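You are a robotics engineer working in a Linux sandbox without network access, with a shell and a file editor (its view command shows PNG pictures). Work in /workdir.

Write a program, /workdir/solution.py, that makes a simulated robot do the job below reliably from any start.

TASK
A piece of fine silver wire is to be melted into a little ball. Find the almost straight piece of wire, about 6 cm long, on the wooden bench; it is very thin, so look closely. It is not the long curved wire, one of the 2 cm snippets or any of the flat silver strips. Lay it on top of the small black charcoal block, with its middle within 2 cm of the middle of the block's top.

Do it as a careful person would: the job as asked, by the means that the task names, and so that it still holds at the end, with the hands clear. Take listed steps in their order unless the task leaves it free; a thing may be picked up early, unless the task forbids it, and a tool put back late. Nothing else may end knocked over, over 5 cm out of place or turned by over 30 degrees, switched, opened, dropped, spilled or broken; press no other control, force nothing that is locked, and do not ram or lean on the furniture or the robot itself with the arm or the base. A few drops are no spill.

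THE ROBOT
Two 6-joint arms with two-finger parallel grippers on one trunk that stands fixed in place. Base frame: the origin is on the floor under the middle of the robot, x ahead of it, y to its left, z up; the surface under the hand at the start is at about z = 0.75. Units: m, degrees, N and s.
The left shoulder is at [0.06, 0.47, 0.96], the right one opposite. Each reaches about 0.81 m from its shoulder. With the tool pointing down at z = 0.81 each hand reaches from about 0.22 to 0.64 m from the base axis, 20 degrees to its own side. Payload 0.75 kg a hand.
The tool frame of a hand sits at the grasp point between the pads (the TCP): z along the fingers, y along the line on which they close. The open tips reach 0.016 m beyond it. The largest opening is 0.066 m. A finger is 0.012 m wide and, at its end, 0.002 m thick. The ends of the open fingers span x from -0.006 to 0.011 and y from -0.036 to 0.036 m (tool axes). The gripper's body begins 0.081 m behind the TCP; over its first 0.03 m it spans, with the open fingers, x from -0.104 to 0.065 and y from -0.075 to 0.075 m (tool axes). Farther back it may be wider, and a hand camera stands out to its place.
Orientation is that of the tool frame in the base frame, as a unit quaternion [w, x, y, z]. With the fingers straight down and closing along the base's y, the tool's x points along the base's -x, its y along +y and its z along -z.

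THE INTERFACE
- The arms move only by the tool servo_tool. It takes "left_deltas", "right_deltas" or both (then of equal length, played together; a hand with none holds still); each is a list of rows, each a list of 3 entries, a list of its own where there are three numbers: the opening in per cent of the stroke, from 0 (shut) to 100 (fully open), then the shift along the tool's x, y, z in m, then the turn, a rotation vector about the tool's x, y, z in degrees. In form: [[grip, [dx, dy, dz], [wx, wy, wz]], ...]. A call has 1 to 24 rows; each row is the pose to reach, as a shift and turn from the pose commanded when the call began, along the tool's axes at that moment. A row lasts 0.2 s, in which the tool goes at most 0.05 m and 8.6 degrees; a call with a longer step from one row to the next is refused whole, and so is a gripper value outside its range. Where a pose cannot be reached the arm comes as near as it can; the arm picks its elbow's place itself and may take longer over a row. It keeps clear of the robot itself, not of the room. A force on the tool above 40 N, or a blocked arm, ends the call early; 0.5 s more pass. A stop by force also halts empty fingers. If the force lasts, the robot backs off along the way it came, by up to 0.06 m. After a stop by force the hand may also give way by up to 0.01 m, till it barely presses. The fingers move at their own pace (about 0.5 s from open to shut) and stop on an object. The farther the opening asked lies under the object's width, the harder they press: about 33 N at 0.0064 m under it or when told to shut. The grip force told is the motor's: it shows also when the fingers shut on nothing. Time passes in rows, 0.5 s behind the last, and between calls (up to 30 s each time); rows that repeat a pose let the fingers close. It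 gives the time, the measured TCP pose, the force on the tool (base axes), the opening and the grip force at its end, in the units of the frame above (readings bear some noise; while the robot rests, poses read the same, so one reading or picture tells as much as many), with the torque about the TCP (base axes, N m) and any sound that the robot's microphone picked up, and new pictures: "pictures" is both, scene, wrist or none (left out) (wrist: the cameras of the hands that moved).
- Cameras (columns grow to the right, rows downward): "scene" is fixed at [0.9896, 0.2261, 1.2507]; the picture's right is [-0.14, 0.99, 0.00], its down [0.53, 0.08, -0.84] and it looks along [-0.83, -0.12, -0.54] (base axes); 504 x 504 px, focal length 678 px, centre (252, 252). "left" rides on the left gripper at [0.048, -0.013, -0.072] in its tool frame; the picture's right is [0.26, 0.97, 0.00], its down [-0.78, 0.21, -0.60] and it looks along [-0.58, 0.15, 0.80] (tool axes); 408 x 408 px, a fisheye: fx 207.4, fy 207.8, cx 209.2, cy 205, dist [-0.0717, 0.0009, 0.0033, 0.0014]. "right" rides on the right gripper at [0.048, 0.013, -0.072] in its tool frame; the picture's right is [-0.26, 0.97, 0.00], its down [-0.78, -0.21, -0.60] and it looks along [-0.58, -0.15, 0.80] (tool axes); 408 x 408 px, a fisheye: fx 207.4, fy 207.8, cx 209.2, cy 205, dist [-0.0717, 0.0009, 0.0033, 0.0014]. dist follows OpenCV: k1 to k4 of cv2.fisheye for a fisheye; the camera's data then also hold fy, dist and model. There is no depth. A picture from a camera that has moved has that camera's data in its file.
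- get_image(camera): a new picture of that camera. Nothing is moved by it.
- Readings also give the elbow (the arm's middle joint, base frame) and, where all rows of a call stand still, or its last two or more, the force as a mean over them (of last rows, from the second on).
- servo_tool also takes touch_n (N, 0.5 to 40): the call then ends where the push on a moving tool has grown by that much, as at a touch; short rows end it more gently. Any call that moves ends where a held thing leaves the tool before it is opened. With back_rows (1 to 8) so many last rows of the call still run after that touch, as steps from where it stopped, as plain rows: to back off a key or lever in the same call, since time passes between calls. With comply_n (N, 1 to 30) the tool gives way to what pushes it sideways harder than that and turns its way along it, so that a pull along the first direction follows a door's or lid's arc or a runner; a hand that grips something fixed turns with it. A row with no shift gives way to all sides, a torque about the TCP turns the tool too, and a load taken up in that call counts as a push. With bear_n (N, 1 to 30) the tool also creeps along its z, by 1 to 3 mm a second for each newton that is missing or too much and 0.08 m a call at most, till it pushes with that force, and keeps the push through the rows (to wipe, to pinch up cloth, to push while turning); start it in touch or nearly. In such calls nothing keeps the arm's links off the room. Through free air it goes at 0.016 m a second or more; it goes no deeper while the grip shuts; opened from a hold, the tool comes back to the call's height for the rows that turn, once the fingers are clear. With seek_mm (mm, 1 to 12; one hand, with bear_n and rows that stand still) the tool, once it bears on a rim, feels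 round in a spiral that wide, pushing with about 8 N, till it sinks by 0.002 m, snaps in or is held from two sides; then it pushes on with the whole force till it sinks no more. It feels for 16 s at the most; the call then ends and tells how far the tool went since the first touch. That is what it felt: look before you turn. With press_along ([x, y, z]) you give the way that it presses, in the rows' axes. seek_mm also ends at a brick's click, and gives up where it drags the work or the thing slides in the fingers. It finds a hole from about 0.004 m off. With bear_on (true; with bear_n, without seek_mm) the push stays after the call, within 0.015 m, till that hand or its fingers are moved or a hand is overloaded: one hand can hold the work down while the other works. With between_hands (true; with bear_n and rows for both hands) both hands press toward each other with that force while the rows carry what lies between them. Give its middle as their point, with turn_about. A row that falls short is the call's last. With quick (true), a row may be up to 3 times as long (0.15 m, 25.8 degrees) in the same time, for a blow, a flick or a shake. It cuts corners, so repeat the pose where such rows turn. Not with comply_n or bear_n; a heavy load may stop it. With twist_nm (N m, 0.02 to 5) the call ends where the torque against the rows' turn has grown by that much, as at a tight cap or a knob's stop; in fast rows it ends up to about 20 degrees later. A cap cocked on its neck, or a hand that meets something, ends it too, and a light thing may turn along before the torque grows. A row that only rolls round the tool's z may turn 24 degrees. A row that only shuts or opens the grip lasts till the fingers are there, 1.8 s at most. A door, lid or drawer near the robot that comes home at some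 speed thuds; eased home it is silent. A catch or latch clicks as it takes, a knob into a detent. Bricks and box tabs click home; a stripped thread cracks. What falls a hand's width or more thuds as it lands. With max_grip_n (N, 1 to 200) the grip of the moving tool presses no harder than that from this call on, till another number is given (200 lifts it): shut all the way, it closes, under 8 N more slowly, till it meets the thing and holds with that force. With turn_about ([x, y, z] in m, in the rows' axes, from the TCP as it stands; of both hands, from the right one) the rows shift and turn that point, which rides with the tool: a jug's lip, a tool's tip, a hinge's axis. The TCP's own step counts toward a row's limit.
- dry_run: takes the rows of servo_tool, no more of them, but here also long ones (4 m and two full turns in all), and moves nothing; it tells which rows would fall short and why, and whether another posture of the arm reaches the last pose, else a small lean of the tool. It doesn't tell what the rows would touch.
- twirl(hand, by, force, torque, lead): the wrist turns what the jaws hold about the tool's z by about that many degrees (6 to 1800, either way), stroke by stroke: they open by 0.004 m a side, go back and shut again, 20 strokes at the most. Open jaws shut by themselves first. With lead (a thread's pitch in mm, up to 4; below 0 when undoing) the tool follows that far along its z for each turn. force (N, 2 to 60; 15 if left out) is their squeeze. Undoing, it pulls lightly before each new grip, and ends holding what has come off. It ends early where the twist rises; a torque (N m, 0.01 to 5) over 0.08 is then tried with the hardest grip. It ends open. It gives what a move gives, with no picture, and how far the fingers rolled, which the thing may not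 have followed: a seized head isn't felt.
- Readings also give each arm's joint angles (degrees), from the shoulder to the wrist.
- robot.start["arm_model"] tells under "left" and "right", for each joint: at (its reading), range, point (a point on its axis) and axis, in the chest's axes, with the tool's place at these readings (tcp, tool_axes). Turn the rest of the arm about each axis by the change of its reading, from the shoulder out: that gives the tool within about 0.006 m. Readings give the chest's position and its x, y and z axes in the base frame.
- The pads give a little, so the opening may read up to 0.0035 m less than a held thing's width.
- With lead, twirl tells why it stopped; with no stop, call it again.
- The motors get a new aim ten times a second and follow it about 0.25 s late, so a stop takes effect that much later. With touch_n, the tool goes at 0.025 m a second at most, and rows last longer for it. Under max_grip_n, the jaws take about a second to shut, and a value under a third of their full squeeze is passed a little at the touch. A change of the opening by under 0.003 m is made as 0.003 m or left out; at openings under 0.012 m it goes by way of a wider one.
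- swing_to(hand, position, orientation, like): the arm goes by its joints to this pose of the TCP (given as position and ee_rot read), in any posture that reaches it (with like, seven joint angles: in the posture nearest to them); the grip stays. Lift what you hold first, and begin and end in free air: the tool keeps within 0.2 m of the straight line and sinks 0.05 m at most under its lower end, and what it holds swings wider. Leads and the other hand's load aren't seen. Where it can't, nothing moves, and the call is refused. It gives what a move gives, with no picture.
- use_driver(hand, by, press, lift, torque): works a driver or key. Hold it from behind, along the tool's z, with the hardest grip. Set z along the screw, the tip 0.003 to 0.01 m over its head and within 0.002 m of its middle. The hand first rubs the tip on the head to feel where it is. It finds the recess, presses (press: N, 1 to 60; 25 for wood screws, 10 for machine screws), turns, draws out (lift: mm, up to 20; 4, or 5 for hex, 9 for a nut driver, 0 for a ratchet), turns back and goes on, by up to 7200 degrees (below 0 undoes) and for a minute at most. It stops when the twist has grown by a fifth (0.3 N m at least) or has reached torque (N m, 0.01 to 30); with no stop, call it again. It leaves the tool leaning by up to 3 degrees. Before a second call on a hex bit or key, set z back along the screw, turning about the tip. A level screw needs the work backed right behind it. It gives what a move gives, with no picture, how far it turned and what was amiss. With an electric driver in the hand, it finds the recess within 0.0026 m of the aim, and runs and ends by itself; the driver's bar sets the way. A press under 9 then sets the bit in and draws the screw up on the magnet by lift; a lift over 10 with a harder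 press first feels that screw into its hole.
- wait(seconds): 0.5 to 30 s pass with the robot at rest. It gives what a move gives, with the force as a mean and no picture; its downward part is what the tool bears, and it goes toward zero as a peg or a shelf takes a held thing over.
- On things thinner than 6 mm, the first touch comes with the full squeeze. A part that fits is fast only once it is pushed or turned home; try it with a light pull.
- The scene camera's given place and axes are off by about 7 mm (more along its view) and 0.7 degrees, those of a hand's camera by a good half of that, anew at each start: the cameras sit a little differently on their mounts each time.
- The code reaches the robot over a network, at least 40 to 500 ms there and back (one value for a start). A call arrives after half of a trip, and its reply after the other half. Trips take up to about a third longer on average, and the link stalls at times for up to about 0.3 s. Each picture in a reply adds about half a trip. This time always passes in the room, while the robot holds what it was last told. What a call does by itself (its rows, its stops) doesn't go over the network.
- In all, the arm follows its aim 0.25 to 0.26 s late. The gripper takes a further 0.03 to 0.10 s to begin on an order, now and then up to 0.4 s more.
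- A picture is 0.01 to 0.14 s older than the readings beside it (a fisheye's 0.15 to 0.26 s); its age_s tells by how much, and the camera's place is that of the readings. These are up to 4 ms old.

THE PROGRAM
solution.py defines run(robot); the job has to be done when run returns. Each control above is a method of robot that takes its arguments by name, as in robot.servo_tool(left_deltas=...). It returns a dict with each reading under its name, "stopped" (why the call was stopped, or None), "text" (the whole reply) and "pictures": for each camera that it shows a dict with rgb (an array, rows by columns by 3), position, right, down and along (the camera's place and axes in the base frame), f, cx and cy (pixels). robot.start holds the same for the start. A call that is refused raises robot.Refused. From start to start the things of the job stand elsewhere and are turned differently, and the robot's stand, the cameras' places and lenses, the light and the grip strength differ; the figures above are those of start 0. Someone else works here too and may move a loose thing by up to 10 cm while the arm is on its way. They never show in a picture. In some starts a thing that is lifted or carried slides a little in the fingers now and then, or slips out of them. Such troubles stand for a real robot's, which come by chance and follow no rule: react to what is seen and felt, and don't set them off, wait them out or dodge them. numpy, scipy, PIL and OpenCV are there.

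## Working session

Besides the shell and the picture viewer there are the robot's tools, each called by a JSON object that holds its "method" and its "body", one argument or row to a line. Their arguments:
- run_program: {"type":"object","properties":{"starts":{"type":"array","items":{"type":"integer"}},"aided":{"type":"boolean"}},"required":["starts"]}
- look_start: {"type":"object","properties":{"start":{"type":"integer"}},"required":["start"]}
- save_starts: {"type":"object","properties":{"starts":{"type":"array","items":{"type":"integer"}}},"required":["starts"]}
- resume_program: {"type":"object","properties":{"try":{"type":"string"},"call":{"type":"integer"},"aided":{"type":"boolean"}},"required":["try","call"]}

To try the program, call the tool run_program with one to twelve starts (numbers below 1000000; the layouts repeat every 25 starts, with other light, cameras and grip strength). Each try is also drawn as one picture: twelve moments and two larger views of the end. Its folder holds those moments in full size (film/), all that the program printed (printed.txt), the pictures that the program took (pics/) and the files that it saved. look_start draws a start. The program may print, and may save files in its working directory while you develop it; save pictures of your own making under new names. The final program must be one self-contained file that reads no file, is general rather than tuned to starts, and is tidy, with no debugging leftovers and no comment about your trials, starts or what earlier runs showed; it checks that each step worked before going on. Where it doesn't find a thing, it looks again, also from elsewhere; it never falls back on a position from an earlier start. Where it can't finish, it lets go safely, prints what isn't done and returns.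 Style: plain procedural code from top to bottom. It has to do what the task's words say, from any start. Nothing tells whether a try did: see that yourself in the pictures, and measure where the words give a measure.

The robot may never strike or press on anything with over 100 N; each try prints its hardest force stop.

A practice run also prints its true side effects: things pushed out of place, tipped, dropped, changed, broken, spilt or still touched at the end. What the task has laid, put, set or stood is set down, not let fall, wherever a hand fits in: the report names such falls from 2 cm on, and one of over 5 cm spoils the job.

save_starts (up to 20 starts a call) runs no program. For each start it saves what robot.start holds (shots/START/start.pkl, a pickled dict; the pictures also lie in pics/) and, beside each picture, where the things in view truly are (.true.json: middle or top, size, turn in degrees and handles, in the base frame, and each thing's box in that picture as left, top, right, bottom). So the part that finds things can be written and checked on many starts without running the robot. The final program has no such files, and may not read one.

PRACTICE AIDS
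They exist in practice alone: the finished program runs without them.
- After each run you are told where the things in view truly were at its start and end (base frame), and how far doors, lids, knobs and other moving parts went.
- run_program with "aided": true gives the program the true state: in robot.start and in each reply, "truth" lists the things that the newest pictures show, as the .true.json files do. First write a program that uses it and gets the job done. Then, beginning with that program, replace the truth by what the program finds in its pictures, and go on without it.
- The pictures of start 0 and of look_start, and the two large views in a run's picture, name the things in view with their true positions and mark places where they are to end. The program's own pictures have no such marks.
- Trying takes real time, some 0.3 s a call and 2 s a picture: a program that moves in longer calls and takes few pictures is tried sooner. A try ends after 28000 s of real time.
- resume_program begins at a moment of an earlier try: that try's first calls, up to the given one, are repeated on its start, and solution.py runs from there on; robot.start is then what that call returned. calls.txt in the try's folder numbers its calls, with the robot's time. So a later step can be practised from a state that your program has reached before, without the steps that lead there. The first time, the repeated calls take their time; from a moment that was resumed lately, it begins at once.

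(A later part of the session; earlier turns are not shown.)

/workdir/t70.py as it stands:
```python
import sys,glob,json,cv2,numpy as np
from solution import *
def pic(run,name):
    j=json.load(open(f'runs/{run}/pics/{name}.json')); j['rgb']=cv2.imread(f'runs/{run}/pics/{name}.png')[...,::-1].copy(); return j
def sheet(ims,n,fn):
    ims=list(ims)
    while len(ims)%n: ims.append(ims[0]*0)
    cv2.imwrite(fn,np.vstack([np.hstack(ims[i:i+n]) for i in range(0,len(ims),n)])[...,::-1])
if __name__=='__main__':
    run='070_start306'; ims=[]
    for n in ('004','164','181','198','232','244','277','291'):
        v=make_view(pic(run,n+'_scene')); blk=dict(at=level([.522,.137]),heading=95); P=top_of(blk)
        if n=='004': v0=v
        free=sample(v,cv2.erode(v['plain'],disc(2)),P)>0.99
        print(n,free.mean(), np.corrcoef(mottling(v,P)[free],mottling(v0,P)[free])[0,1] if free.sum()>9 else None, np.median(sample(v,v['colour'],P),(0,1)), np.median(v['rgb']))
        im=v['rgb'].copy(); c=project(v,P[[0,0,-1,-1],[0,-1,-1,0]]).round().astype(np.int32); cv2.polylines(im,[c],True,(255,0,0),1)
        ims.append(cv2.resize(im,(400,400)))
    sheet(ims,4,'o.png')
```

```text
truly, at the start (base frame, m): short silver wire middle [0.319, 0.15, 0.75], turned -90.0 degrees; charcoal block middle [0.496, 0.111, 0.76], turned 43.0 degrees; brass tweezers arm middle [0.439, 0.327, 0.755], turned to -0.0 degrees (shut 0.0, open 4.0); brass tweezers middle [0.44, 0.321, 0.755], turned 46.0 degrees; short silver offcut middle [0.394, 0.328, 0.75], turned -90.0 degrees; long silver offcut middle [0.38, 0.331, 0.75], turned -90.0 degrees; soldering pick middle [0.434, 0.277, 0.754], turned 43.0 degrees; silver star plate middle [0.486, 0.276, 0.75], turned -90.0 degrees; third hand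 arm middle [0.59, 0.401, 0.818], turned to 0.0 degrees (shut -25.0, open 50.0); third hand jaw middle [0.58, 0.439, 0.826], turned to -0.0 degrees (shut 0.0, open 10.0); silver bezel strip middle [0.328, 0.304, 0.751], turned -90.0 degrees; first silver bezel strip bend middle [0.336, 0.286, 0.75], turned to 0.0 degrees (shut 0.0, open 80.0); silver star plate middle [0.464, 0.244, 0.75], turned -90.0 degrees; second silver bezel strip bend middle [0.345, 0.27, 0.75], turned to 0.0 degrees (shut 0.0, open 80.0); third silver bezel strip bend middle [0.352, 0.254, 0.751], turned to 0.0 degrees (shut 0.0, open 80.0); third hand swivel middle [0.61, 0.371, 0.818], turned to 0.0 degrees (shut -80.0, open 80.0)
truly, at the end (base frame, m): short silver wire middle [0.497, 0.068, 0.75], turned 16.0 degrees; charcoal block middle [0.496, 0.111, 0.76], turned 43.0 degrees; torch igniter button middle [0.585, 0.025, 0.897], slid to -0.0 (shut 0.0, open 0.005); torch gas knob middle [0.585, 0.0, 0.875], turned to 0.0 degrees (shut 0.0, open 120.0); butane blowtorch middle [0.585, 0.041, 0.821], turned -90.0 degrees; second long silver wire bend middle [0.415, 0.129, 0.75], turned to -0.0 degrees (shut 0.0, open 80.0); first long silver wire bend middle [0.417, 0.164, 0.75], turned to -0.0 degrees (shut 0.0, open 80.0); thin silver offcut middle [0.447, 0.186, 0.75], turned -90.0 degrees; silver star plate middle [0.47, 0.215, 0.75], turned -90.0 degrees; narrow silver ring middle [0.515, -0.08, 0.756], turned -90.0 degrees; long silver wire middle [0.403, 0.196, 0.75], turned -90.0 degrees; wide silver ring middle [0.56, -0.08, 0.76], turned -90.0 degrees; blackened silver ring middle [0.51, -0.112, 0.757], turned -90.0 degrees; soldering pick middle [0.434, 0.277, 0.754],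 turned 43.0 degrees; silver ingot middle [0.56, -0.13, 0.76], turned -10.0 degrees; felt tray middle [0.54, -0.13, 0.756], turned -90.0 degrees
truly, parts that move: brass tweezers arm turns from 0 (shut) to 4 (open) degrees: -0 at the start, -0 to -0 on the way, -0 at the end; third hand arm turns from -25 (shut) to 50 (open) degrees: 0 at the start, 0 to 0 on the way, 0 at the end; third hand jaw turns from 0 (shut) to 10 (open) degrees: -0 at the start, -0 to -0 on the way, -0 at the end; first silver bezel strip bend turns from 0 (shut) to 80 (open) degrees: 0 at the start, 0 to 0 on the way, 0 at the end; second silver bezel strip bend turns from 0 (shut) to 80 (open) degrees: 0 at the start, 0 to 0 on the way, 0 at the end; third silver bezel strip bend turns from 0 (shut) to 80 (open) degrees: 0 at the start, 0 to 0 on the way, 0 at the end; third hand swivel turns from -80 (shut) to 80 (open) degrees: 0 at the start, 0 to 0 on the way, 0 at the end; torch igniter button slides from 0 (shut) to 5 (open) mm: -0 at the start, -0 to -0 on the way, -0 at the end
Done: the wire lies on the charcoal block.

start 422: the program ran to its end; ended at 628 s after 387 calls; force stops 0; side effects: none; picture: runs/073_start422/film.png
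truly, at the start (base frame, m): short silver wire middle [0.514, 0.208, 0.75], turned -90.0 degrees; charcoal block middle [0.458, 0.131, 0.76], turned -42.0 degrees; third hand arm middle [0.59, 0.401, 0.818], turned to 0.0 degrees (shut -25.0, open 50.0); third hand jaw middle [0.58, 0.439, 0.826], turned to -0.0 degrees (shut 0.0, open 10.0); brass tweezers arm middle [0.439, 0.327, 0.755], turned to -0.0 degrees (shut 0.0, open 4.0); third hand swivel middle [0.61, 0.371, 0.818], turned to 0.0 degrees (shut -80.0, open 80.0); brass tweezers middle [0.44, 0.321, 0.755], turned 46.0 degrees; short silver offcut middle [0.394, 0.328, 0.75], turned -90.0 degrees; silver star plate middle [0.487, 0.276, 0.75], turned -90.0 degrees; long silver offcut middle [0.38, 0.331, 0.75], turned -90.0 degrees; soldering pick middle [0.434, 0.277, 0.754], turned 43.0 degrees; silver star plate middle [0.464, 0.243, 0.75], turned -90.0 degrees; silver star plate middle [0.47, 0.215, 0.75], turned -90.0 degrees; third hand stand middle [0.611, 0.372, 0.781], turned -90.0 degrees; first silver bezel strip bend middle [0.336, 0.286, 0.75], turned to 0.0 degrees (shut 0.0, open 80.0); silver bezel strip middle [0.328, 0.304, 0.751], turned -90.0 degrees
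truly, at the end (base frame, m): short silver wire middle [0.456, 0.126, 0.77], turned 111.0 degrees; charcoal block middle [0.457, 0.13, 0.76], turned -43.0 degrees; torch igniter button middle [0.585, 0.025, 0.897], slid to -0.0 (shut 0.0, open 0.005); torch gas knob middle [0.585, 0.0, 0.875], turned to 0.0 degrees (shut 0.0, open 120.0); butane blowtorch middle [0.585, 0.041, 0.821], turned -90.0 degrees; second long silver wire bend middle [0.415, 0.129, 0.75], turned to -0.0 degrees (shut 0.0, open 80.0); first long silver wire bend middle [0.418, 0.164, 0.75], turned to -0.0 degrees (shut 0.0, open 80.0); third long silver wire bend middle [0.394, 0.1, 0.75], turned to -0.0 degrees (shut 0.0, open 80.0); thin silver offcut middle [0.447, 0.186, 0.75], turned -90.0 degrees; white stone middle [0.47, 0.213, 0.751], turned -90.0 degrees; red stone middle [0.475, 0.214, 0.752], turned -60.0 degrees; blue stone middle [0.469, 0.215, 0.751], turned -90.0 degrees; silver star plate middle [0.47, 0.215, 0.75], turned -90.0 degrees; opal stone middle [0.468, 0.237, 0.751], turned -90.0 degrees; purple stone middle [0.466, 0.242, 0.752], turned -90.0 degrees; silver star plate middle [0.464, 0.243, 0.75], turned -90.0 degrees
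truly, parts that move: third hand arm turns from -25 (shut) to 50 (open) degrees: 0 at the start, 0 to 0 on the way, 0 at the end; third hand jaw turns from 0 (shut) to 10 (open) degrees: -0 at the start, -0 to -0 on the way, -0 at the end; brass tweezers arm turns from 0 (shut) to 4 (open) degrees: -0 at the start, -0 to -0 on the way, -0 at the end; third hand swivel turns from -80 (shut) to 80 (open) degrees: 0 at the start, 0 to 0 on the way, 0 at the end; first silver bezel strip bend turns from 0 (shut) to 80 (open) degrees: 0 at the start, 0 to 0 on the way, 0 at the end; second silver bezel strip bend turns from 0 (shut) to 80 (open) degrees: 0 at the start, 0 to 0 on the way, 0 at the end; torch igniter button slides from 0 (shut) to 5 (open) mm: -0 at the start, -0 to -0 on the way, -0 at the end; torch gas knob turns from 0 (shut) to 120 (open) degrees: 0 at the start, 0 to 0 on the way, 0 at the end
Done: the wire lies on the charcoal block.

start 423: the program ran to its end; ended at 261 s after 151 calls; force stops 0; side effects: none; picture: runs/073_start423/film.png
truly, at the start (base frame, m): short silver wire middle [0.381, 0.089, 0.75], turned -90.0 degrees; charcoal block middle [0.593, 0.112, 0.76], turned -93.0 degrees; silver bezel strip middle [0.378, 0.254, 0.751], turned -90.0 degrees; first silver bezel strip bend middle [0.386, 0.236, 0.75], turned to 0.0 degrees (shut 0.0, open 80.0); steel bench block middle [0.4, -0.25, 0.76], turned -86.0 degrees; long silver offcut middle [0.43, 0.281, 0.75], turned -90.0 degrees; second silver bezel strip bend middle [0.395, 0.219, 0.75], turned to 0.0 degrees (shut 0.0, open 80.0); short silver offcut middle [0.444, 0.278, 0.75], turned -90.0 degrees; third silver bezel strip bend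 middle [0.402, 0.204, 0.751], turned to 0.0 degrees (shut 0.0, open 80.0); fourth silver bezel strip bend middle [0.408, 0.191, 0.752], turned to 0.0 degrees (shut 0.0, open 80.0); brass tweezers middle [0.49, 0.271, 0.755], turned 46.0 degrees; torch gas knob middle [0.635, -0.05, 0.875], turned to 0.0 degrees (shut 0.0, open 120.0); torch igniter button middle [0.635, -0.025, 0.897], slid to -0.0 (shut 0.0, open 0.005); soldering pick middle [0.484, 0.227, 0.754], turned 43.0 degrees; brass tweezers arm middle [0.489, 0.277, 0.755], turned to -0.0 degrees (shut 0.0, open 4.0); blackened silver ring middle [0.56, -0.162, 0.757], turned -90.0 degrees
truly, at the end (base frame, m): short silver wire middle [0.597, 0.111, 0.77], turned 115.0 degrees; charcoal block middle [0.593, 0.112, 0.76], turned -93.0 degrees; torch igniter button middle [0.635, -0.025, 0.897], slid to -0.0 (shut 0.0, open 0.005); torch gas knob middle [0.635, -0.05, 0.875], turned to 0.0 degrees (shut 0.0, open 120.0); butane blowtorch middle [0.635, -0.009, 0.821], turned -90.0 degrees; thin silver offcut middle [0.497, 0.136, 0.75], turned -90.0 degrees; silver star plate middle [0.52, 0.165, 0.75], turned -90.0 degrees; second long silver wire bend middle [0.465, 0.079, 0.75], turned to -0.0 degrees (shut 0.0, open 80.0); first long silver wire bend middle [0.468, 0.114, 0.75], turned to -0.0 degrees (shut 0.0, open 80.0); lilac case lid middle [0.778, 0.146, 0.822], turned to -0.0 degrees (shut 0.0, open 105.0); silver star plate middle [0.514, 0.193, 0.75], turned -90.0 degrees; third long silver wire bend middle [0.444, 0.05, 0.75], turned to -0.0 degrees (shut 0.0, open 80.0); silver star plate middle [0.537, 0.226, 0.75], turned -90.0 degrees; soldering pick middle [0.484, 0.227, 0.754],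 turned 43.0 degrees; lilac case middle [0.779, 0.146, 0.784], turned -90.0 degrees; wide silver ring middle [0.61, -0.13, 0.76], turned -90.0 degrees
truly, parts that move: first silver bezel strip bend turns from 0 (shut) to 80 (open) degrees: 0 at the start, 0 to 0 on the way, 0 at the end; second silver bezel strip bend turns from 0 (shut) to 80 (open) degrees: 0 at the start, 0 to 0 on the way, 0 at the end; third silver bezel strip bend turns from 0 (shut) to 80 (open) degrees: 0 at the start, 0 to 0 on the way, 0 at the end; fourth silver bezel strip bend turns from 0 (shut) to 80 (open) degrees: 0 at the start, 0 to 0 on the way, 0 at the end; torch gas knob turns from 0 (shut) to 120 (open) degrees: 0 at the start, 0 to 0 on the way, 0 at the end; torch igniter button slides from 0 (shut) to 5 (open) mm: -0 at the start, -0 to -0 on the way, -0 at the end; brass tweezers arm turns from 0 (shut) to 4 (open) degrees: -0 at the start, -0 to -0 on the way, -0 at the end; lilac case lid turns from 0 (shut) to 105 (open) degrees: -0 at the start, -0 to -0 on the way, -0 at the end
Done: the wire lies on the charcoal block.
```

```bash
cd /workdir; cmp solution.py final073.py && echo same; ls runs/073_start421 | head; tail -30 runs/073_start421/printed.txt; wc -l runs/073_start421/calls.txt; ls runs/073_start421/pics | tail -20; wc -l src/*; cat t73.py
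```

```text
same
calls.txt
film
film.png
pics
printed.txt
solution.py
Done: the wire lies on the charcoal block.
614 runs/073_start421/calls.txt
603_left.json
603_left.png
605_left.json
605_left.png
607_left.json
607_left.png
611_left.json
611_left.png
626_left.json
626_left.png
628_left.json
628_left.png
643_left.json
643_left.png
648_left.json
648_left.png
658_left.json
658_left.png
660_left.json
660_left.png
   214 src/arm.py
   163 src/cam.py
    61 src/dev.py
    36 src/exp_cage.py
    27 src/exp_fast.py
    33 src/exp_grip.py
    40 src/exp_level.py
    33 src/exp_pinch.py
    51 src/exp_pinch2.py
    20 src/exp_res.py
    43 src/exp_shuf.py
    12 src/exp_shut.py
    20 src/exp_span.py
    25 src/exp_tilt.py
   266 src/find.py
    60 src/head.py
   623 src/job.py
   170 src/plan.py
    30 src/tail.py
  1927 total
from t70 import *
run=sys.argv[1]; ims=[]
for n in sys.argv[2:]:
    p=pic(run,n+'_left'); im=cv2.resize(p['rgb'][20:290,70:340],(540,540),interpolation=cv2.INTER_CUBIC); im=(255*(im/255)**0.7).astype('u1'); cv2.putText(im,n,(5,15),0,0.5,(255,255,0)); ims.append(im); print(n,p['position'])
sheet(ims,3,'o.png')
```

View /workdir/runs/073_start421/film.png

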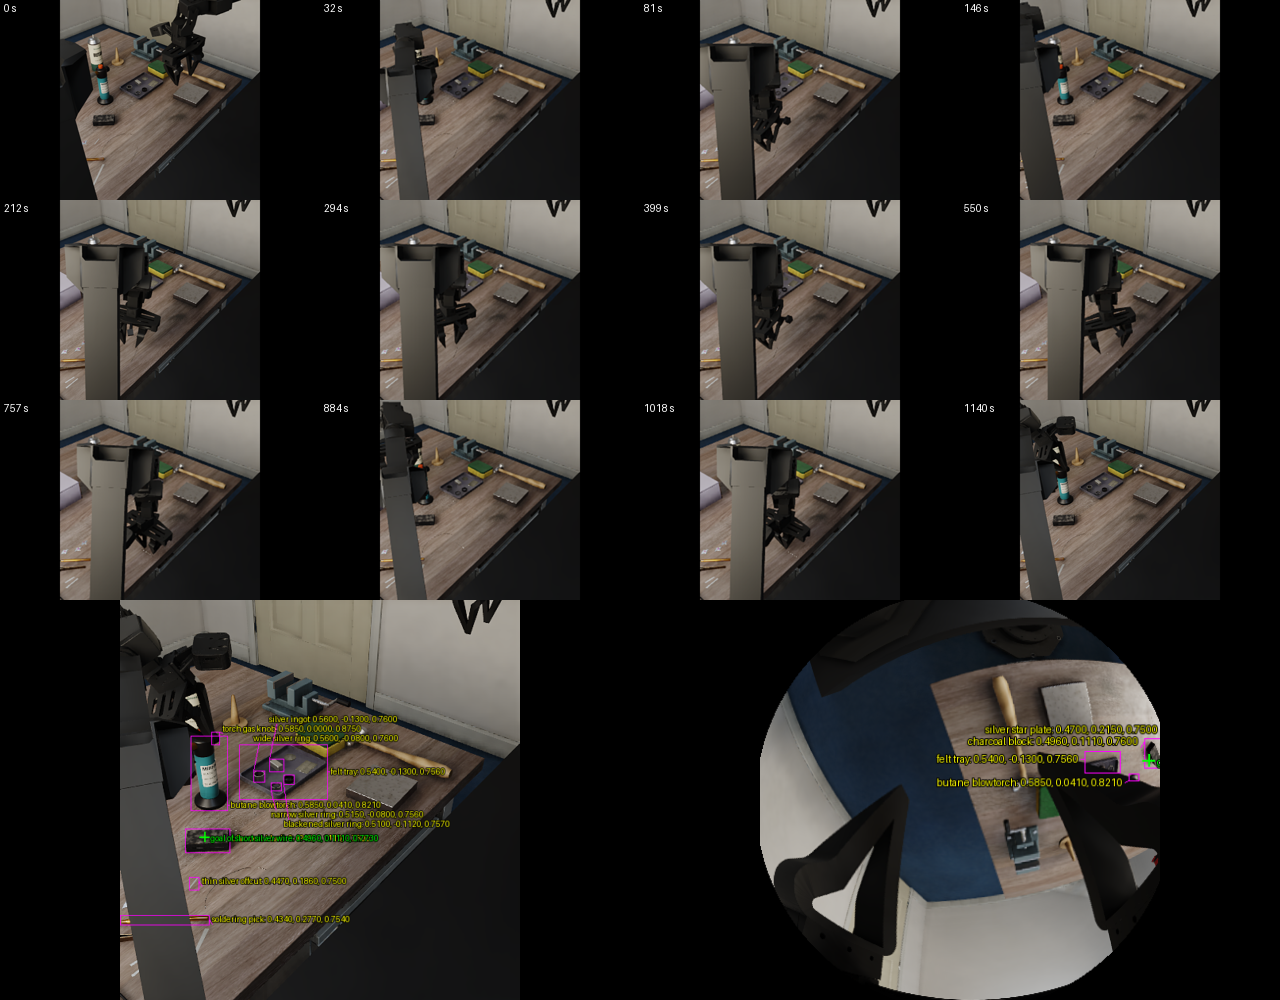

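```bash
cd /workdir; ls runs/073_start421/pics/*left.png | sed 's/.*\///;s/_left.png//' | tr '\n' ' '; python3 t73.py 073_start421 607 611 626 628 643 648 658 660; tail -45 runs/073_start421/calls.txt | cut -c1-220
```

```text
000 005 009 015 020 025 030 035 039 044 048 050 053 055 057 060 065 068 076 081 085 090 094 097 101 105 110 114 121 127 131 135 138 141 145 149 154 158 160 167 172 176 179 182 186 190 194 199 202 215 217 234 248 264 281 302 311 324 326 348 354 358 361 364 367 370 374 380 382 385 387 389 391 393 397 399 414 425 444 449 466 477 483 485 500 506 511 514 517 520 523 527 533 535 537 539 542 544 546 549 566 578 580 603 605 607 611 626 628 643 648 658 660 607 [0.3284, 0.1155, 0.8643]
611 [0.2695, 0.152, 0.875]
626 [0.3055, 0.125, 0.8692]
628 [0.326, 0.1212, 0.8687]
643 [0.3493, 0.1289, 0.8642]
648 [0.5052, 0.1206, 0.8511]
658 [0.5188, 0.1178, 0.8653]
660 [0.5407, 0.1381, 0.8774]
570 1071.0 s servo_tool
571 1072.4 s servo_tool
572 1074.4 s servo_tool
573 1075.8 s servo_tool
574 1077.0 s servo_tool
575 1078.6 s servo_tool
576 1079.8 s servo_tool
577 1081.7 s servo_tool
578 1083.3 s servo_tool
579 1085.3 s servo_tool
580 1085.4 s get_image
581 1087.8 s servo_tool
582 1087.9 s get_image
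583 1092.2 s servo_tool
584 1093.4 s servo_tool
585 1094.6 s servo_tool
586 1095.8 s servo_tool
587 1097.0 s servo_tool
588 1098.2 s servo_tool
589 1099.4 s servo_tool
590 1100.6 s servo_tool
591 1102.6 s servo_tool
592 1104.4 s servo_tool
593 1105.6 s servo_tool
594 1107.3 s servo_tool
595 1109.3 s servo_tool
596 1111.9 s servo_tool
597 1112.0 s get_image
598 1114.8 s servo_tool
599 1116.2 s servo_tool
600 1117.4 s servo_tool
601 1119.0 s servo_tool
602 1119.0 s get_image
603 1120.9 s servo_tool
604 1122.5 s servo_tool
605 1124.0 s servo_tool
606 1125.3 s servo_tool
607 1126.9 s servo_tool
608 1128.8 s servo_tool
609 1130.0 s servo_tool
610 1131.4 s servo_tool
611 1131.4 s get_image
612 1135.3 s servo_tool
613 1135.4 s get_image
614 1140.4 s servo_tool
```

```bash
cd /workdir; sed -n 330,623p src/job.py; cat src/tail.py
```

```text
    if len(switches):
        last = min(last, switches[0] + 2)
        if leaning:  # a little farther than needed, since such strokes fall short
            route[last, :2] += 0.005 * unit(start[2])[:2] * np.sign(moves[last] @ unit(start[2]))
    length = np.hypot(*moves[last, :2])
    if not leaning and aside[last] > 0.002 + 0.2 * length:
        return shuffled(start, route[last, :3], 2 + (aside[last] > 0.005)), False
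    count = int(length / 0.013) + 1
    return [route[round(last * (k + 1) / count), :3] for k in range(count)], leaning


def next_hold(wire, idle=0):
    """What to do next with the wire, after so many strokes in vain: a hold and its steps, or none to pick it up."""
    out, inward = overhang(wire)
    skew, start = abs(inward - bench['edge']['heading']), as_step(wire)
    inner = np.sign(unit(wire['heading']) @ unit(inward))
    if skew < 22 and out > 0.014:
        tip = arc(wire, inner * (max(out - 0.015, 0.0015) - WIRE_LENGTH / 2))
        return dict(tip=tip, axes=tool_axes(inward + 180, 8), grip=AJAR, steps=[])
    along = np.linspace(-WIRE_LENGTH / 2, WIRE_LENGTH / 2, 30)
    touching = along[read_map(bench['touched'], arc(wire, [along]))[0] > 0.5]
    if len(touching) and np.abs(touching).min() < 0.017:  # pressed onto another wire, it would drag that along
        return pushing_hold(wire, touching.mean())
    if len(touching):
        way = -1 if touching.mean() > 0 else 1
        return drawing_hold(wire, way * min((way * touching).max() + WIRE_LENGTH / 2 + 0.008, 0.03))
    if skew < 18 and out > -0.012:
        shift = (out - 0.019) * unit(inward)
        return pressing_hold(wire, [start + shift / 2, start + shift], False, inner * 0.012)
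    if depth(arc(wire, [-SPAN, SPAN])).min() < 0.006:
        shift = 0.024 * unit(bench['edge']['heading'])
        return pressing_hold(wire, [start + shift / 2, start + shift], False, inner * 0.008)
    if idle in (4, 6):
        costs = {way: bench['cost'].flat[node_at(start + way * unit(wire['heading']))] for way in (0.014, -0.014)}
        return drawing_hold(wire, min(costs, key=costs.get))
    holds, excess = [pressing_hold(wire, *next_steps(start))], stretch(wire['at']) - 0.583
    if rake_to_freedom(wire):
        holds.append(raking_hold(wire, max(rake_to_freedom(wire), 0.014), 2 * idle - 1.5))
    elif excess > 0.011:
        holds.append(raking_hold(wire, np.clip(excess, 0.014, 0.025), 5 - 2 * idle))
    return min(holds, key=lambda hold: hold['strain'])


def shifted(hold, wire, found):
    """The same hold, for the wire where it has now been found."""
    tip, axes = carried(wire, as_step(found), hold['tip'], hold['axes'])
    return dict(hold, tip=tip, axes=axes, steps=[step + as_step(found) - as_step(wire) for step in hold['steps']])


def slide(robot, wire, hold):
    """One stroke: lands on the wire, slides it by the hold's steps and lifts off. Gives where the wire should be."""
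    if min(torch_gap(*carried(wire, step, hold['tip'], hold['axes'])) for step in hold['steps']) < 0:
        return wire
    landed = touch_down(robot, hold['tip'], hold['axes'], hold['grip'])
    rest, (tip, axes) = slack(), tip_pose()
    note('stroke grip', hold['grip'], 'tool', round(bearing(-axes[:, 0])), 'lean', round(np.degrees(np.arccos(-axes[2, 2]))), 'r %.3f w %.3f q %.0f' % (stretch(tip), np.linalg.norm(wrist_place(tip, axes)), joints()[1]), 'land', landed, mm([(tip - hold['tip']) @ unit(wire['heading']), (tip - hold['tip']) @ unit(wire['heading'] + 90), tip[2] - BENCH_Z]), 'to', mm(hold['steps'][-1][:2]), round(hold['steps'][-1][2]), 'strain %.1f' % hold['strain'], 'sag', np.round(arm['sag'][1:3]).astype(int).tolist())  # dev
    if landed and abs((tip - hold['tip']) @ unit(wire['heading'] + 90)) < 0.0045:
        drag(robot, [carried(wire, step, tip, hold['axes']) for step in hold['steps']])
        end, turned = tip_pose()
        spin = np.degrees(rotation(turned @ axes.T)[2]) * (hold['grip'] == SPREAD)
        wire = dict(wire, at=level(end + turn(np.radians(spin) * UP) @ (wire['at'] - tip)),
                    heading=wire['heading'] + arm['follow'] * spin, spin=spin)
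        slide_command(robot, rest - slack(), 2, **pressing(3))  # takes the pull off the fingertips
    lift_off(robot)
    return wire


def slide_to_edge(robot, wire, watch_block):
    """Stroke by stroke, with a look before each, till the wire's end can be taken. None if the wire is lost."""
    plan_routes()
    pickle.dump({k: v for k, v in bench.items() if k in ('things', 'thick', 'edge', 'torch', 'block', 'shiny', 'tall', 'touched')}, open('bench%d.pkl' % len(LOG), 'wb'))  # dev
    before, idle, wavered = None, 0, False
    for stroke in range(70):
        if stroke == 4:
            bench['touched'] = NOWHERE
        hold = next_hold(wire, idle)
        found = look_at_wire(robot, wire, hold, bench['things'])
        if found['score'] < 0.3:
            found = look_at_wire(robot, wire, dict(hold, grip=OPEN), bench['things'], 0.05, 60)
            if found['score'] < 0.45:
                return None
        bench['last seen'] = [dict(found, score=0.6)]
        if idle > 7 or (watch_block and block_has_moved(robot)):
            return None
        if abs(wire.get('spin', 0)) > 10:
            arm['follow'] = np.clip(arm['follow'] + 0.4 * (found['heading'] - wire['heading']) / wire['spin'], 0.3, 1)
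        if before:
            swung = SPAN * np.radians(abs(found['heading'] - before['heading']))
            idle = idle + 1 if np.linalg.norm(found['at'] - before['at']) + swung < 0.004 else 0
        hold = shifted(hold, wire, found) if wavered and hold['steps'] else next_hold(found, idle)
        before, wire, wavered = None, found, not wavered
        tip, axes = tip_pose()
        change = np.abs(rotation(hold['axes'] @ axes.T))
        if (change < [0.16, 0.16, 0.45]).all() and np.linalg.norm((hold['tip'] - tip)[:2]) < 0.05:
            if not hold['steps']:
                return wire
            before, wire, wavered = wire, slide(robot, wire, hold), False
    raise Stuck('the wire could not be slid to the edge')


# ---------------------------------------------------------------- picking it up and laying it down

def wire_in_hand(view, held):
    """Where the wire's middle is, in tool axes, by the arc that runs out from the fingers; None if there is none."""
    tip, axes = tip_pose()
    lines, fits = lines_in([view], NOWHERE, EVERYWHERE), []
    root, heading = tip + axes @ held['root'], bearing(axes @ held['along'])
    along, across = np.arange(90) * 0.0005, np.arange(-24, 25) * 0.0005
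    column = np.abs(along - np.linalg.norm(held['middle'] - held['root'])).argmin()
    curve = 4 * WIRE_BOW / WIRE_LENGTH ** 2 * along * (along - 0.05)
    for swing in range(-36, 37, 2):
        for bow in (-1, 0, 1):
            points = patch(root, heading + swing, along, across) + bow * curve[:, None] * unit(heading + swing + 90)
            strength = lines(points[:, 20:], 0.45).mean(1)
            row = 17 + strength[17:32].argmax()
            fits.append((strength[row] - np.median(strength), points[row, column] - tip, unit(heading + swing)))
    score, middle, along = max(fits, key=lambda fit: fit[0])
    middle, along = axes.T @ middle, axes.T @ along
    note('  in hand %.2f' % score, 'change', mm(middle - held['middle']), round(bearing(axes @ along) - heading), 'at', mm(tip + axes @ middle), wire_truth())  # dev
    if score < 0.35:
        return None
    return dict(held, middle=middle, along=along) if np.linalg.norm(middle - held['middle']) < 0.015 else held


def pinch(robot):
    """Shuts the fingers lightly, since a full squeeze can shoot out so thin a wire; anew if they stop short of it."""
    for limit in (2, 2, 2, 2, 6, 6):
        if arm['grip'] == SHUT:
            play(robot, [(AJAR,) + arm['command']] * 2)
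        play(robot, [(SHUT,) + arm['command']] * 2, max_grip_n=limit)
        note('pinch', arm['reply']['left_finger_gap'], arm['reply']['left_finger_force'], wire_truth())  # dev
        if arm['reply']['left_finger_force'] > 0.8:
            return


def pick_up(robot, wire):
    """Takes the wire by the end that stands out, lifts it and brings it in over the bench. None if that fails."""
    hold, inward = next_hold(wire), unit(overhang(wire)[1])
    for place in (hold['tip'], hold['tip'] - 0.003 * inward):
        settle(robot, joints_for(place + 0.008 * UP, hold['axes']), AJAR, step=0.008)
        settle(robot, joints_for(place - 0.011 * UP, hold['axes']), AJAR, step=0.004)
        tip, axes = tip_pose()
        if tip[2] < BENCH_Z - 0.0075:
            break
        note('did not get down', mm(tip - place))  # dev
    else:
        go(robot, tip + HOVER * UP, axes, AJAR, step=0.008)
        return None
    pinch(robot)
    tip, axes = tip_pose()
    arm.update(holding=True, home=(level(tip + 0.06 * inward, BENCH_Z + HOVER), axes))
    held = dict(root=axes.T @ (level(tip) - tip), middle=axes.T @ (wire['at'] - tip), along=axes.T @ inward)
    note('gripped', mm(tip - hold['tip']), 'overhang', mm(overhang(wire)[0]))  # dev
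    go(robot, level(tip, BENCH_Z + 0.008), axes, SHUT, step=0.005)
    go(robot, *arm['home'], SHUT, step=0.012, hold=2)
    if arm['holding']:
        held = wire_in_hand(look(robot), held) or wire_in_hand(nudge(robot), held)
    if arm['holding'] and not held:
        put_back(robot)
    return held if arm['holding'] else None


def nudge(robot):
    """Another look from a little aside, in other light."""
    tip, axes = tip_pose()
    go(robot, tip, turn(0.3 * UP * np.sign(-joints()[5])) @ axes, arm['grip'], hold=2)
    return look(robot)


def laying_tip(held, axes):
    """Where the fingertips put the wire's middle on the block's; a little aside if the torch is that close."""
    height = BENCH_Z + BLOCK[2] + 0.002 + 0.006 * np.abs(axes[2, :2]).sum()
    across = unit(bearing(axes[:, 0]) + 90)
    slip = 0.012 * (axes[:, 2] @ across) * across  # let go, the wire runs down the lower finger
    tip = level(bench['block']['at'] - axes @ held['middle'] - slip, height)
    shy = np.clip(0.01 - torch_gap(tip, axes), 0, 0.006)
    return tip + shy * unit(bearing(tip - bench['torch'][:, :3].mean(0))) if shy else tip


def laying_pose(held):
    """The easiest pose over the block with both the wire's free end and the fingertips just above its top."""
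    along, poses = held['middle'] + WIRE_LENGTH / 2 * held['along'], []
    along /= np.linalg.norm(along)
    down = UP - along[2] * along
    down /= np.linalg.norm(down)
    upright, (here, now) = np.array([along, np.cross(-down, along), -down]), tip_pose()
    for heading in range(-180, 180, 15):
        for roll in range(-42, 43, 6):
            axes = turn(np.radians(heading) * UP) @ turn([np.radians(roll), 0, 0]) @ upright
            tip, askew = laying_tip(held, axes), abs(np.sin(np.radians(heading - bench['block']['heading'])))
            cost = max(strain(tip + 0.012 * UP + back * unit(bearing(here - tip)), axes) for back in (0, 0.04))
            cost += np.interp(abs(roll), [0, 30, 42], [0, 0.75, 2]) + 200 * max(0.02 - torch_gap(tip, axes), 0)
            cost += 0.6 * askew + 0.1 * np.linalg.norm(rotation(axes @ now.T))
            poses.append((cost, tip, axes))
    note('lay strain %.1f' % min(p[0] for p in poses))  # dev
    return min(poses, key=lambda pose: pose[0])[1:]


def carry(robot, tip, axes):
    """Brings the held wire there low over the bench, so that it cannot fall far."""
    way = crossing(tip, axes, BENCH_Z + HOVER + 0.002)
    return all(go(robot, *pose, SHUT, step=0.02, hold=2 * (pose is way[-1])) for pose in way[1:])


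def let_go(robot, tip, axes):
    """Lowers the fingertips to that place and, if they get there, opens them a little and rises."""
    for _ in range(3):
        settle(robot, joints_for(tip, axes), SHUT, step=0.004)
        note('down', mm(tip_pose()[0] - tip), wire_truth())  # dev
        if np.linalg.norm(tip_pose()[0] - tip) < 0.007:
            break
        go(robot, level(tip, BENCH_Z + HOVER), axes, SHUT, step=0.006)
    else:
        return False
    play(robot, [(7,) + arm['command']] * 4)
    arm['holding'] = False
    note('loose', arm['reply']['left_finger_gap'], wire_truth())  # dev
    go(robot, tip + 0.012 * UP, axes, 7, step=0.004, max_grip_n=200)
    go(robot, tip + 0.03 * UP, axes, AJAR, hold=2)
    return True


def put_back(robot):
    """Sets the wire down on the bench where it was lifted in from the edge."""
    tip, axes = arm['home']
    carry(robot, tip, axes)
    if not let_go(robot, level(tip, BENCH_Z + 0.003), axes):
        play(robot, [(AJAR,) + arm['command']] * 3, max_grip_n=200)
        arm['holding'] = False


def lay_down(robot, held):
    """Carries the wire to the block and sets it down there; back on the bench if the block has been moved."""
    tip, axes = laying_pose(held)
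    place = arm['home'][0] + 0.02 * unit(bench['edge']['heading'])
    turned = place, tool_axes(bearing(place - shoulder_place()) + np.clip(joints_for(tip, axes)[5], -160, 160), 8)
    for pose in (turned, (tip, axes)):  # the wrist rolls first, far from the torch
        carry(robot, *pose)
        if not arm['holding'] and np.linalg.norm((tip_pose()[0] - tip)[:2]) > 0.04:
            return None
    view = look(robot)
    held = wire_in_hand(view, held) or held
    block = recognise_block(view, bench['block']) or recognise_block(nudge(robot), bench['block'])
    note('tool', round(bearing(-axes[:, 0])), round(np.degrees(np.arccos(-axes[2, 2]))), 'block', mm(bench['block']['at']), block_truth())  # dev
    if block:
        bench['block'] = block
        tip = laying_tip(held, axes)
        carry(robot, tip, axes)
        if let_go(robot, tip, axes):
            return dict(at=block['at'] + BLOCK[2] * UP, heading=bearing(axes @ held['along']))
    carry(robot, *turned)
    put_back(robot)
    return None


def lies_on_block(robot, laid):
    """Looks at the block's top from up to four places, till the wire is seen near its middle."""
    (tip, axes), views = tip_pose(), []
    back, inward = unit(laid['heading'] + 180), unit(bearing(shoulder_place() - tip))
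    for place in tip + [0.005 * (back + UP), 0.02 * (UP - back), 0.02 * (UP + back), 0.02 * inward + 0.005 * UP]:
        if strain(place, axes) < strain(tip, axes) + 3 and go(robot, place, axes, AJAR, hold=2):
            views.append(look(robot))
            wires = [measure_wire(lines_in(some, NOWHERE, EVERYWHERE), laid, 0.015, 55) for some in (views, views[-1:])]
            wire = max(wires, key=lambda wire: wire['score'])
            note('laid %.2f' % wire['score'], mm(wire['at'] - laid['at']), wire_truth(), block_truth())  # dev
            block = recognise_block(views[-1], bench['block'])
            if block and wire['score'] > 0.3 and np.linalg.norm((wire['at'] - block['at'])[:2]) < 0.019:
                return True
    return False


def do_job(robot):
    get_ready(robot)
    wire = None
    for attempt in range(8):
        wire = slide_to_edge(robot, wire or search_wire(robot), attempt < 3)
        held = wire and pick_up(robot, wire)
        if held:
            wire, laid = None, lay_down(robot, held)
            if laid and lies_on_block(robot, laid):
                return
    raise Stuck('every attempt to slide, pick up and lay the wire has failed')


def run(robot):
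    try:
        do_job(robot)
        print('Done: the wire lies on the charcoal block.')
    except (Stuck, robot.Refused) as reason:
        print('Not done: the wire is not seen to lie on the block;', reason)
        note('Not done:', reason)  # dev
    if arm['holding']:
        put_back(robot)
    withdraw(robot)


import pickle, time
LOG=[]
def note(*a): open('notes.txt','a').write(' '.join(str(x) for x in a)+'\n')
def mm(v): return np.round(np.array(v)*1000).astype(int).tolist()
def truth_of(name):
    for r in LOG[::-1]:
        for t in r.get('truth',[]):
            if t['name']==name: return t
def wire_truth():
    t=truth_of('short silver wire')
    return (mm(t['centre']),t.get('yaw'),t.get('tilt')) if t else None
def block_truth():
    t=truth_of('charcoal block')
    return mm(t['centre']) if t else None
class Spy:
    def __init__(s,robot): s.r=robot; s.start=robot.start; s.Refused=robot.Refused; LOG.append(robot.start)
    def __getattr__(s,n):
        def f(**k):
            if len(LOG)==700: LOG.append({}); raise Stuck('practice run cut short')
            r=getattr(s.r,n)(**k); LOG.append(r)
            if r.get('stopped'): note('STOPPED',len(LOG)-1,r['stopped'][:70])
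            return r
        return f
real_run=run
def run(robot):
    try: real_run(Spy(robot))
    finally:
        pickle.dump(LOG,open('log.pkl','wb'))
```

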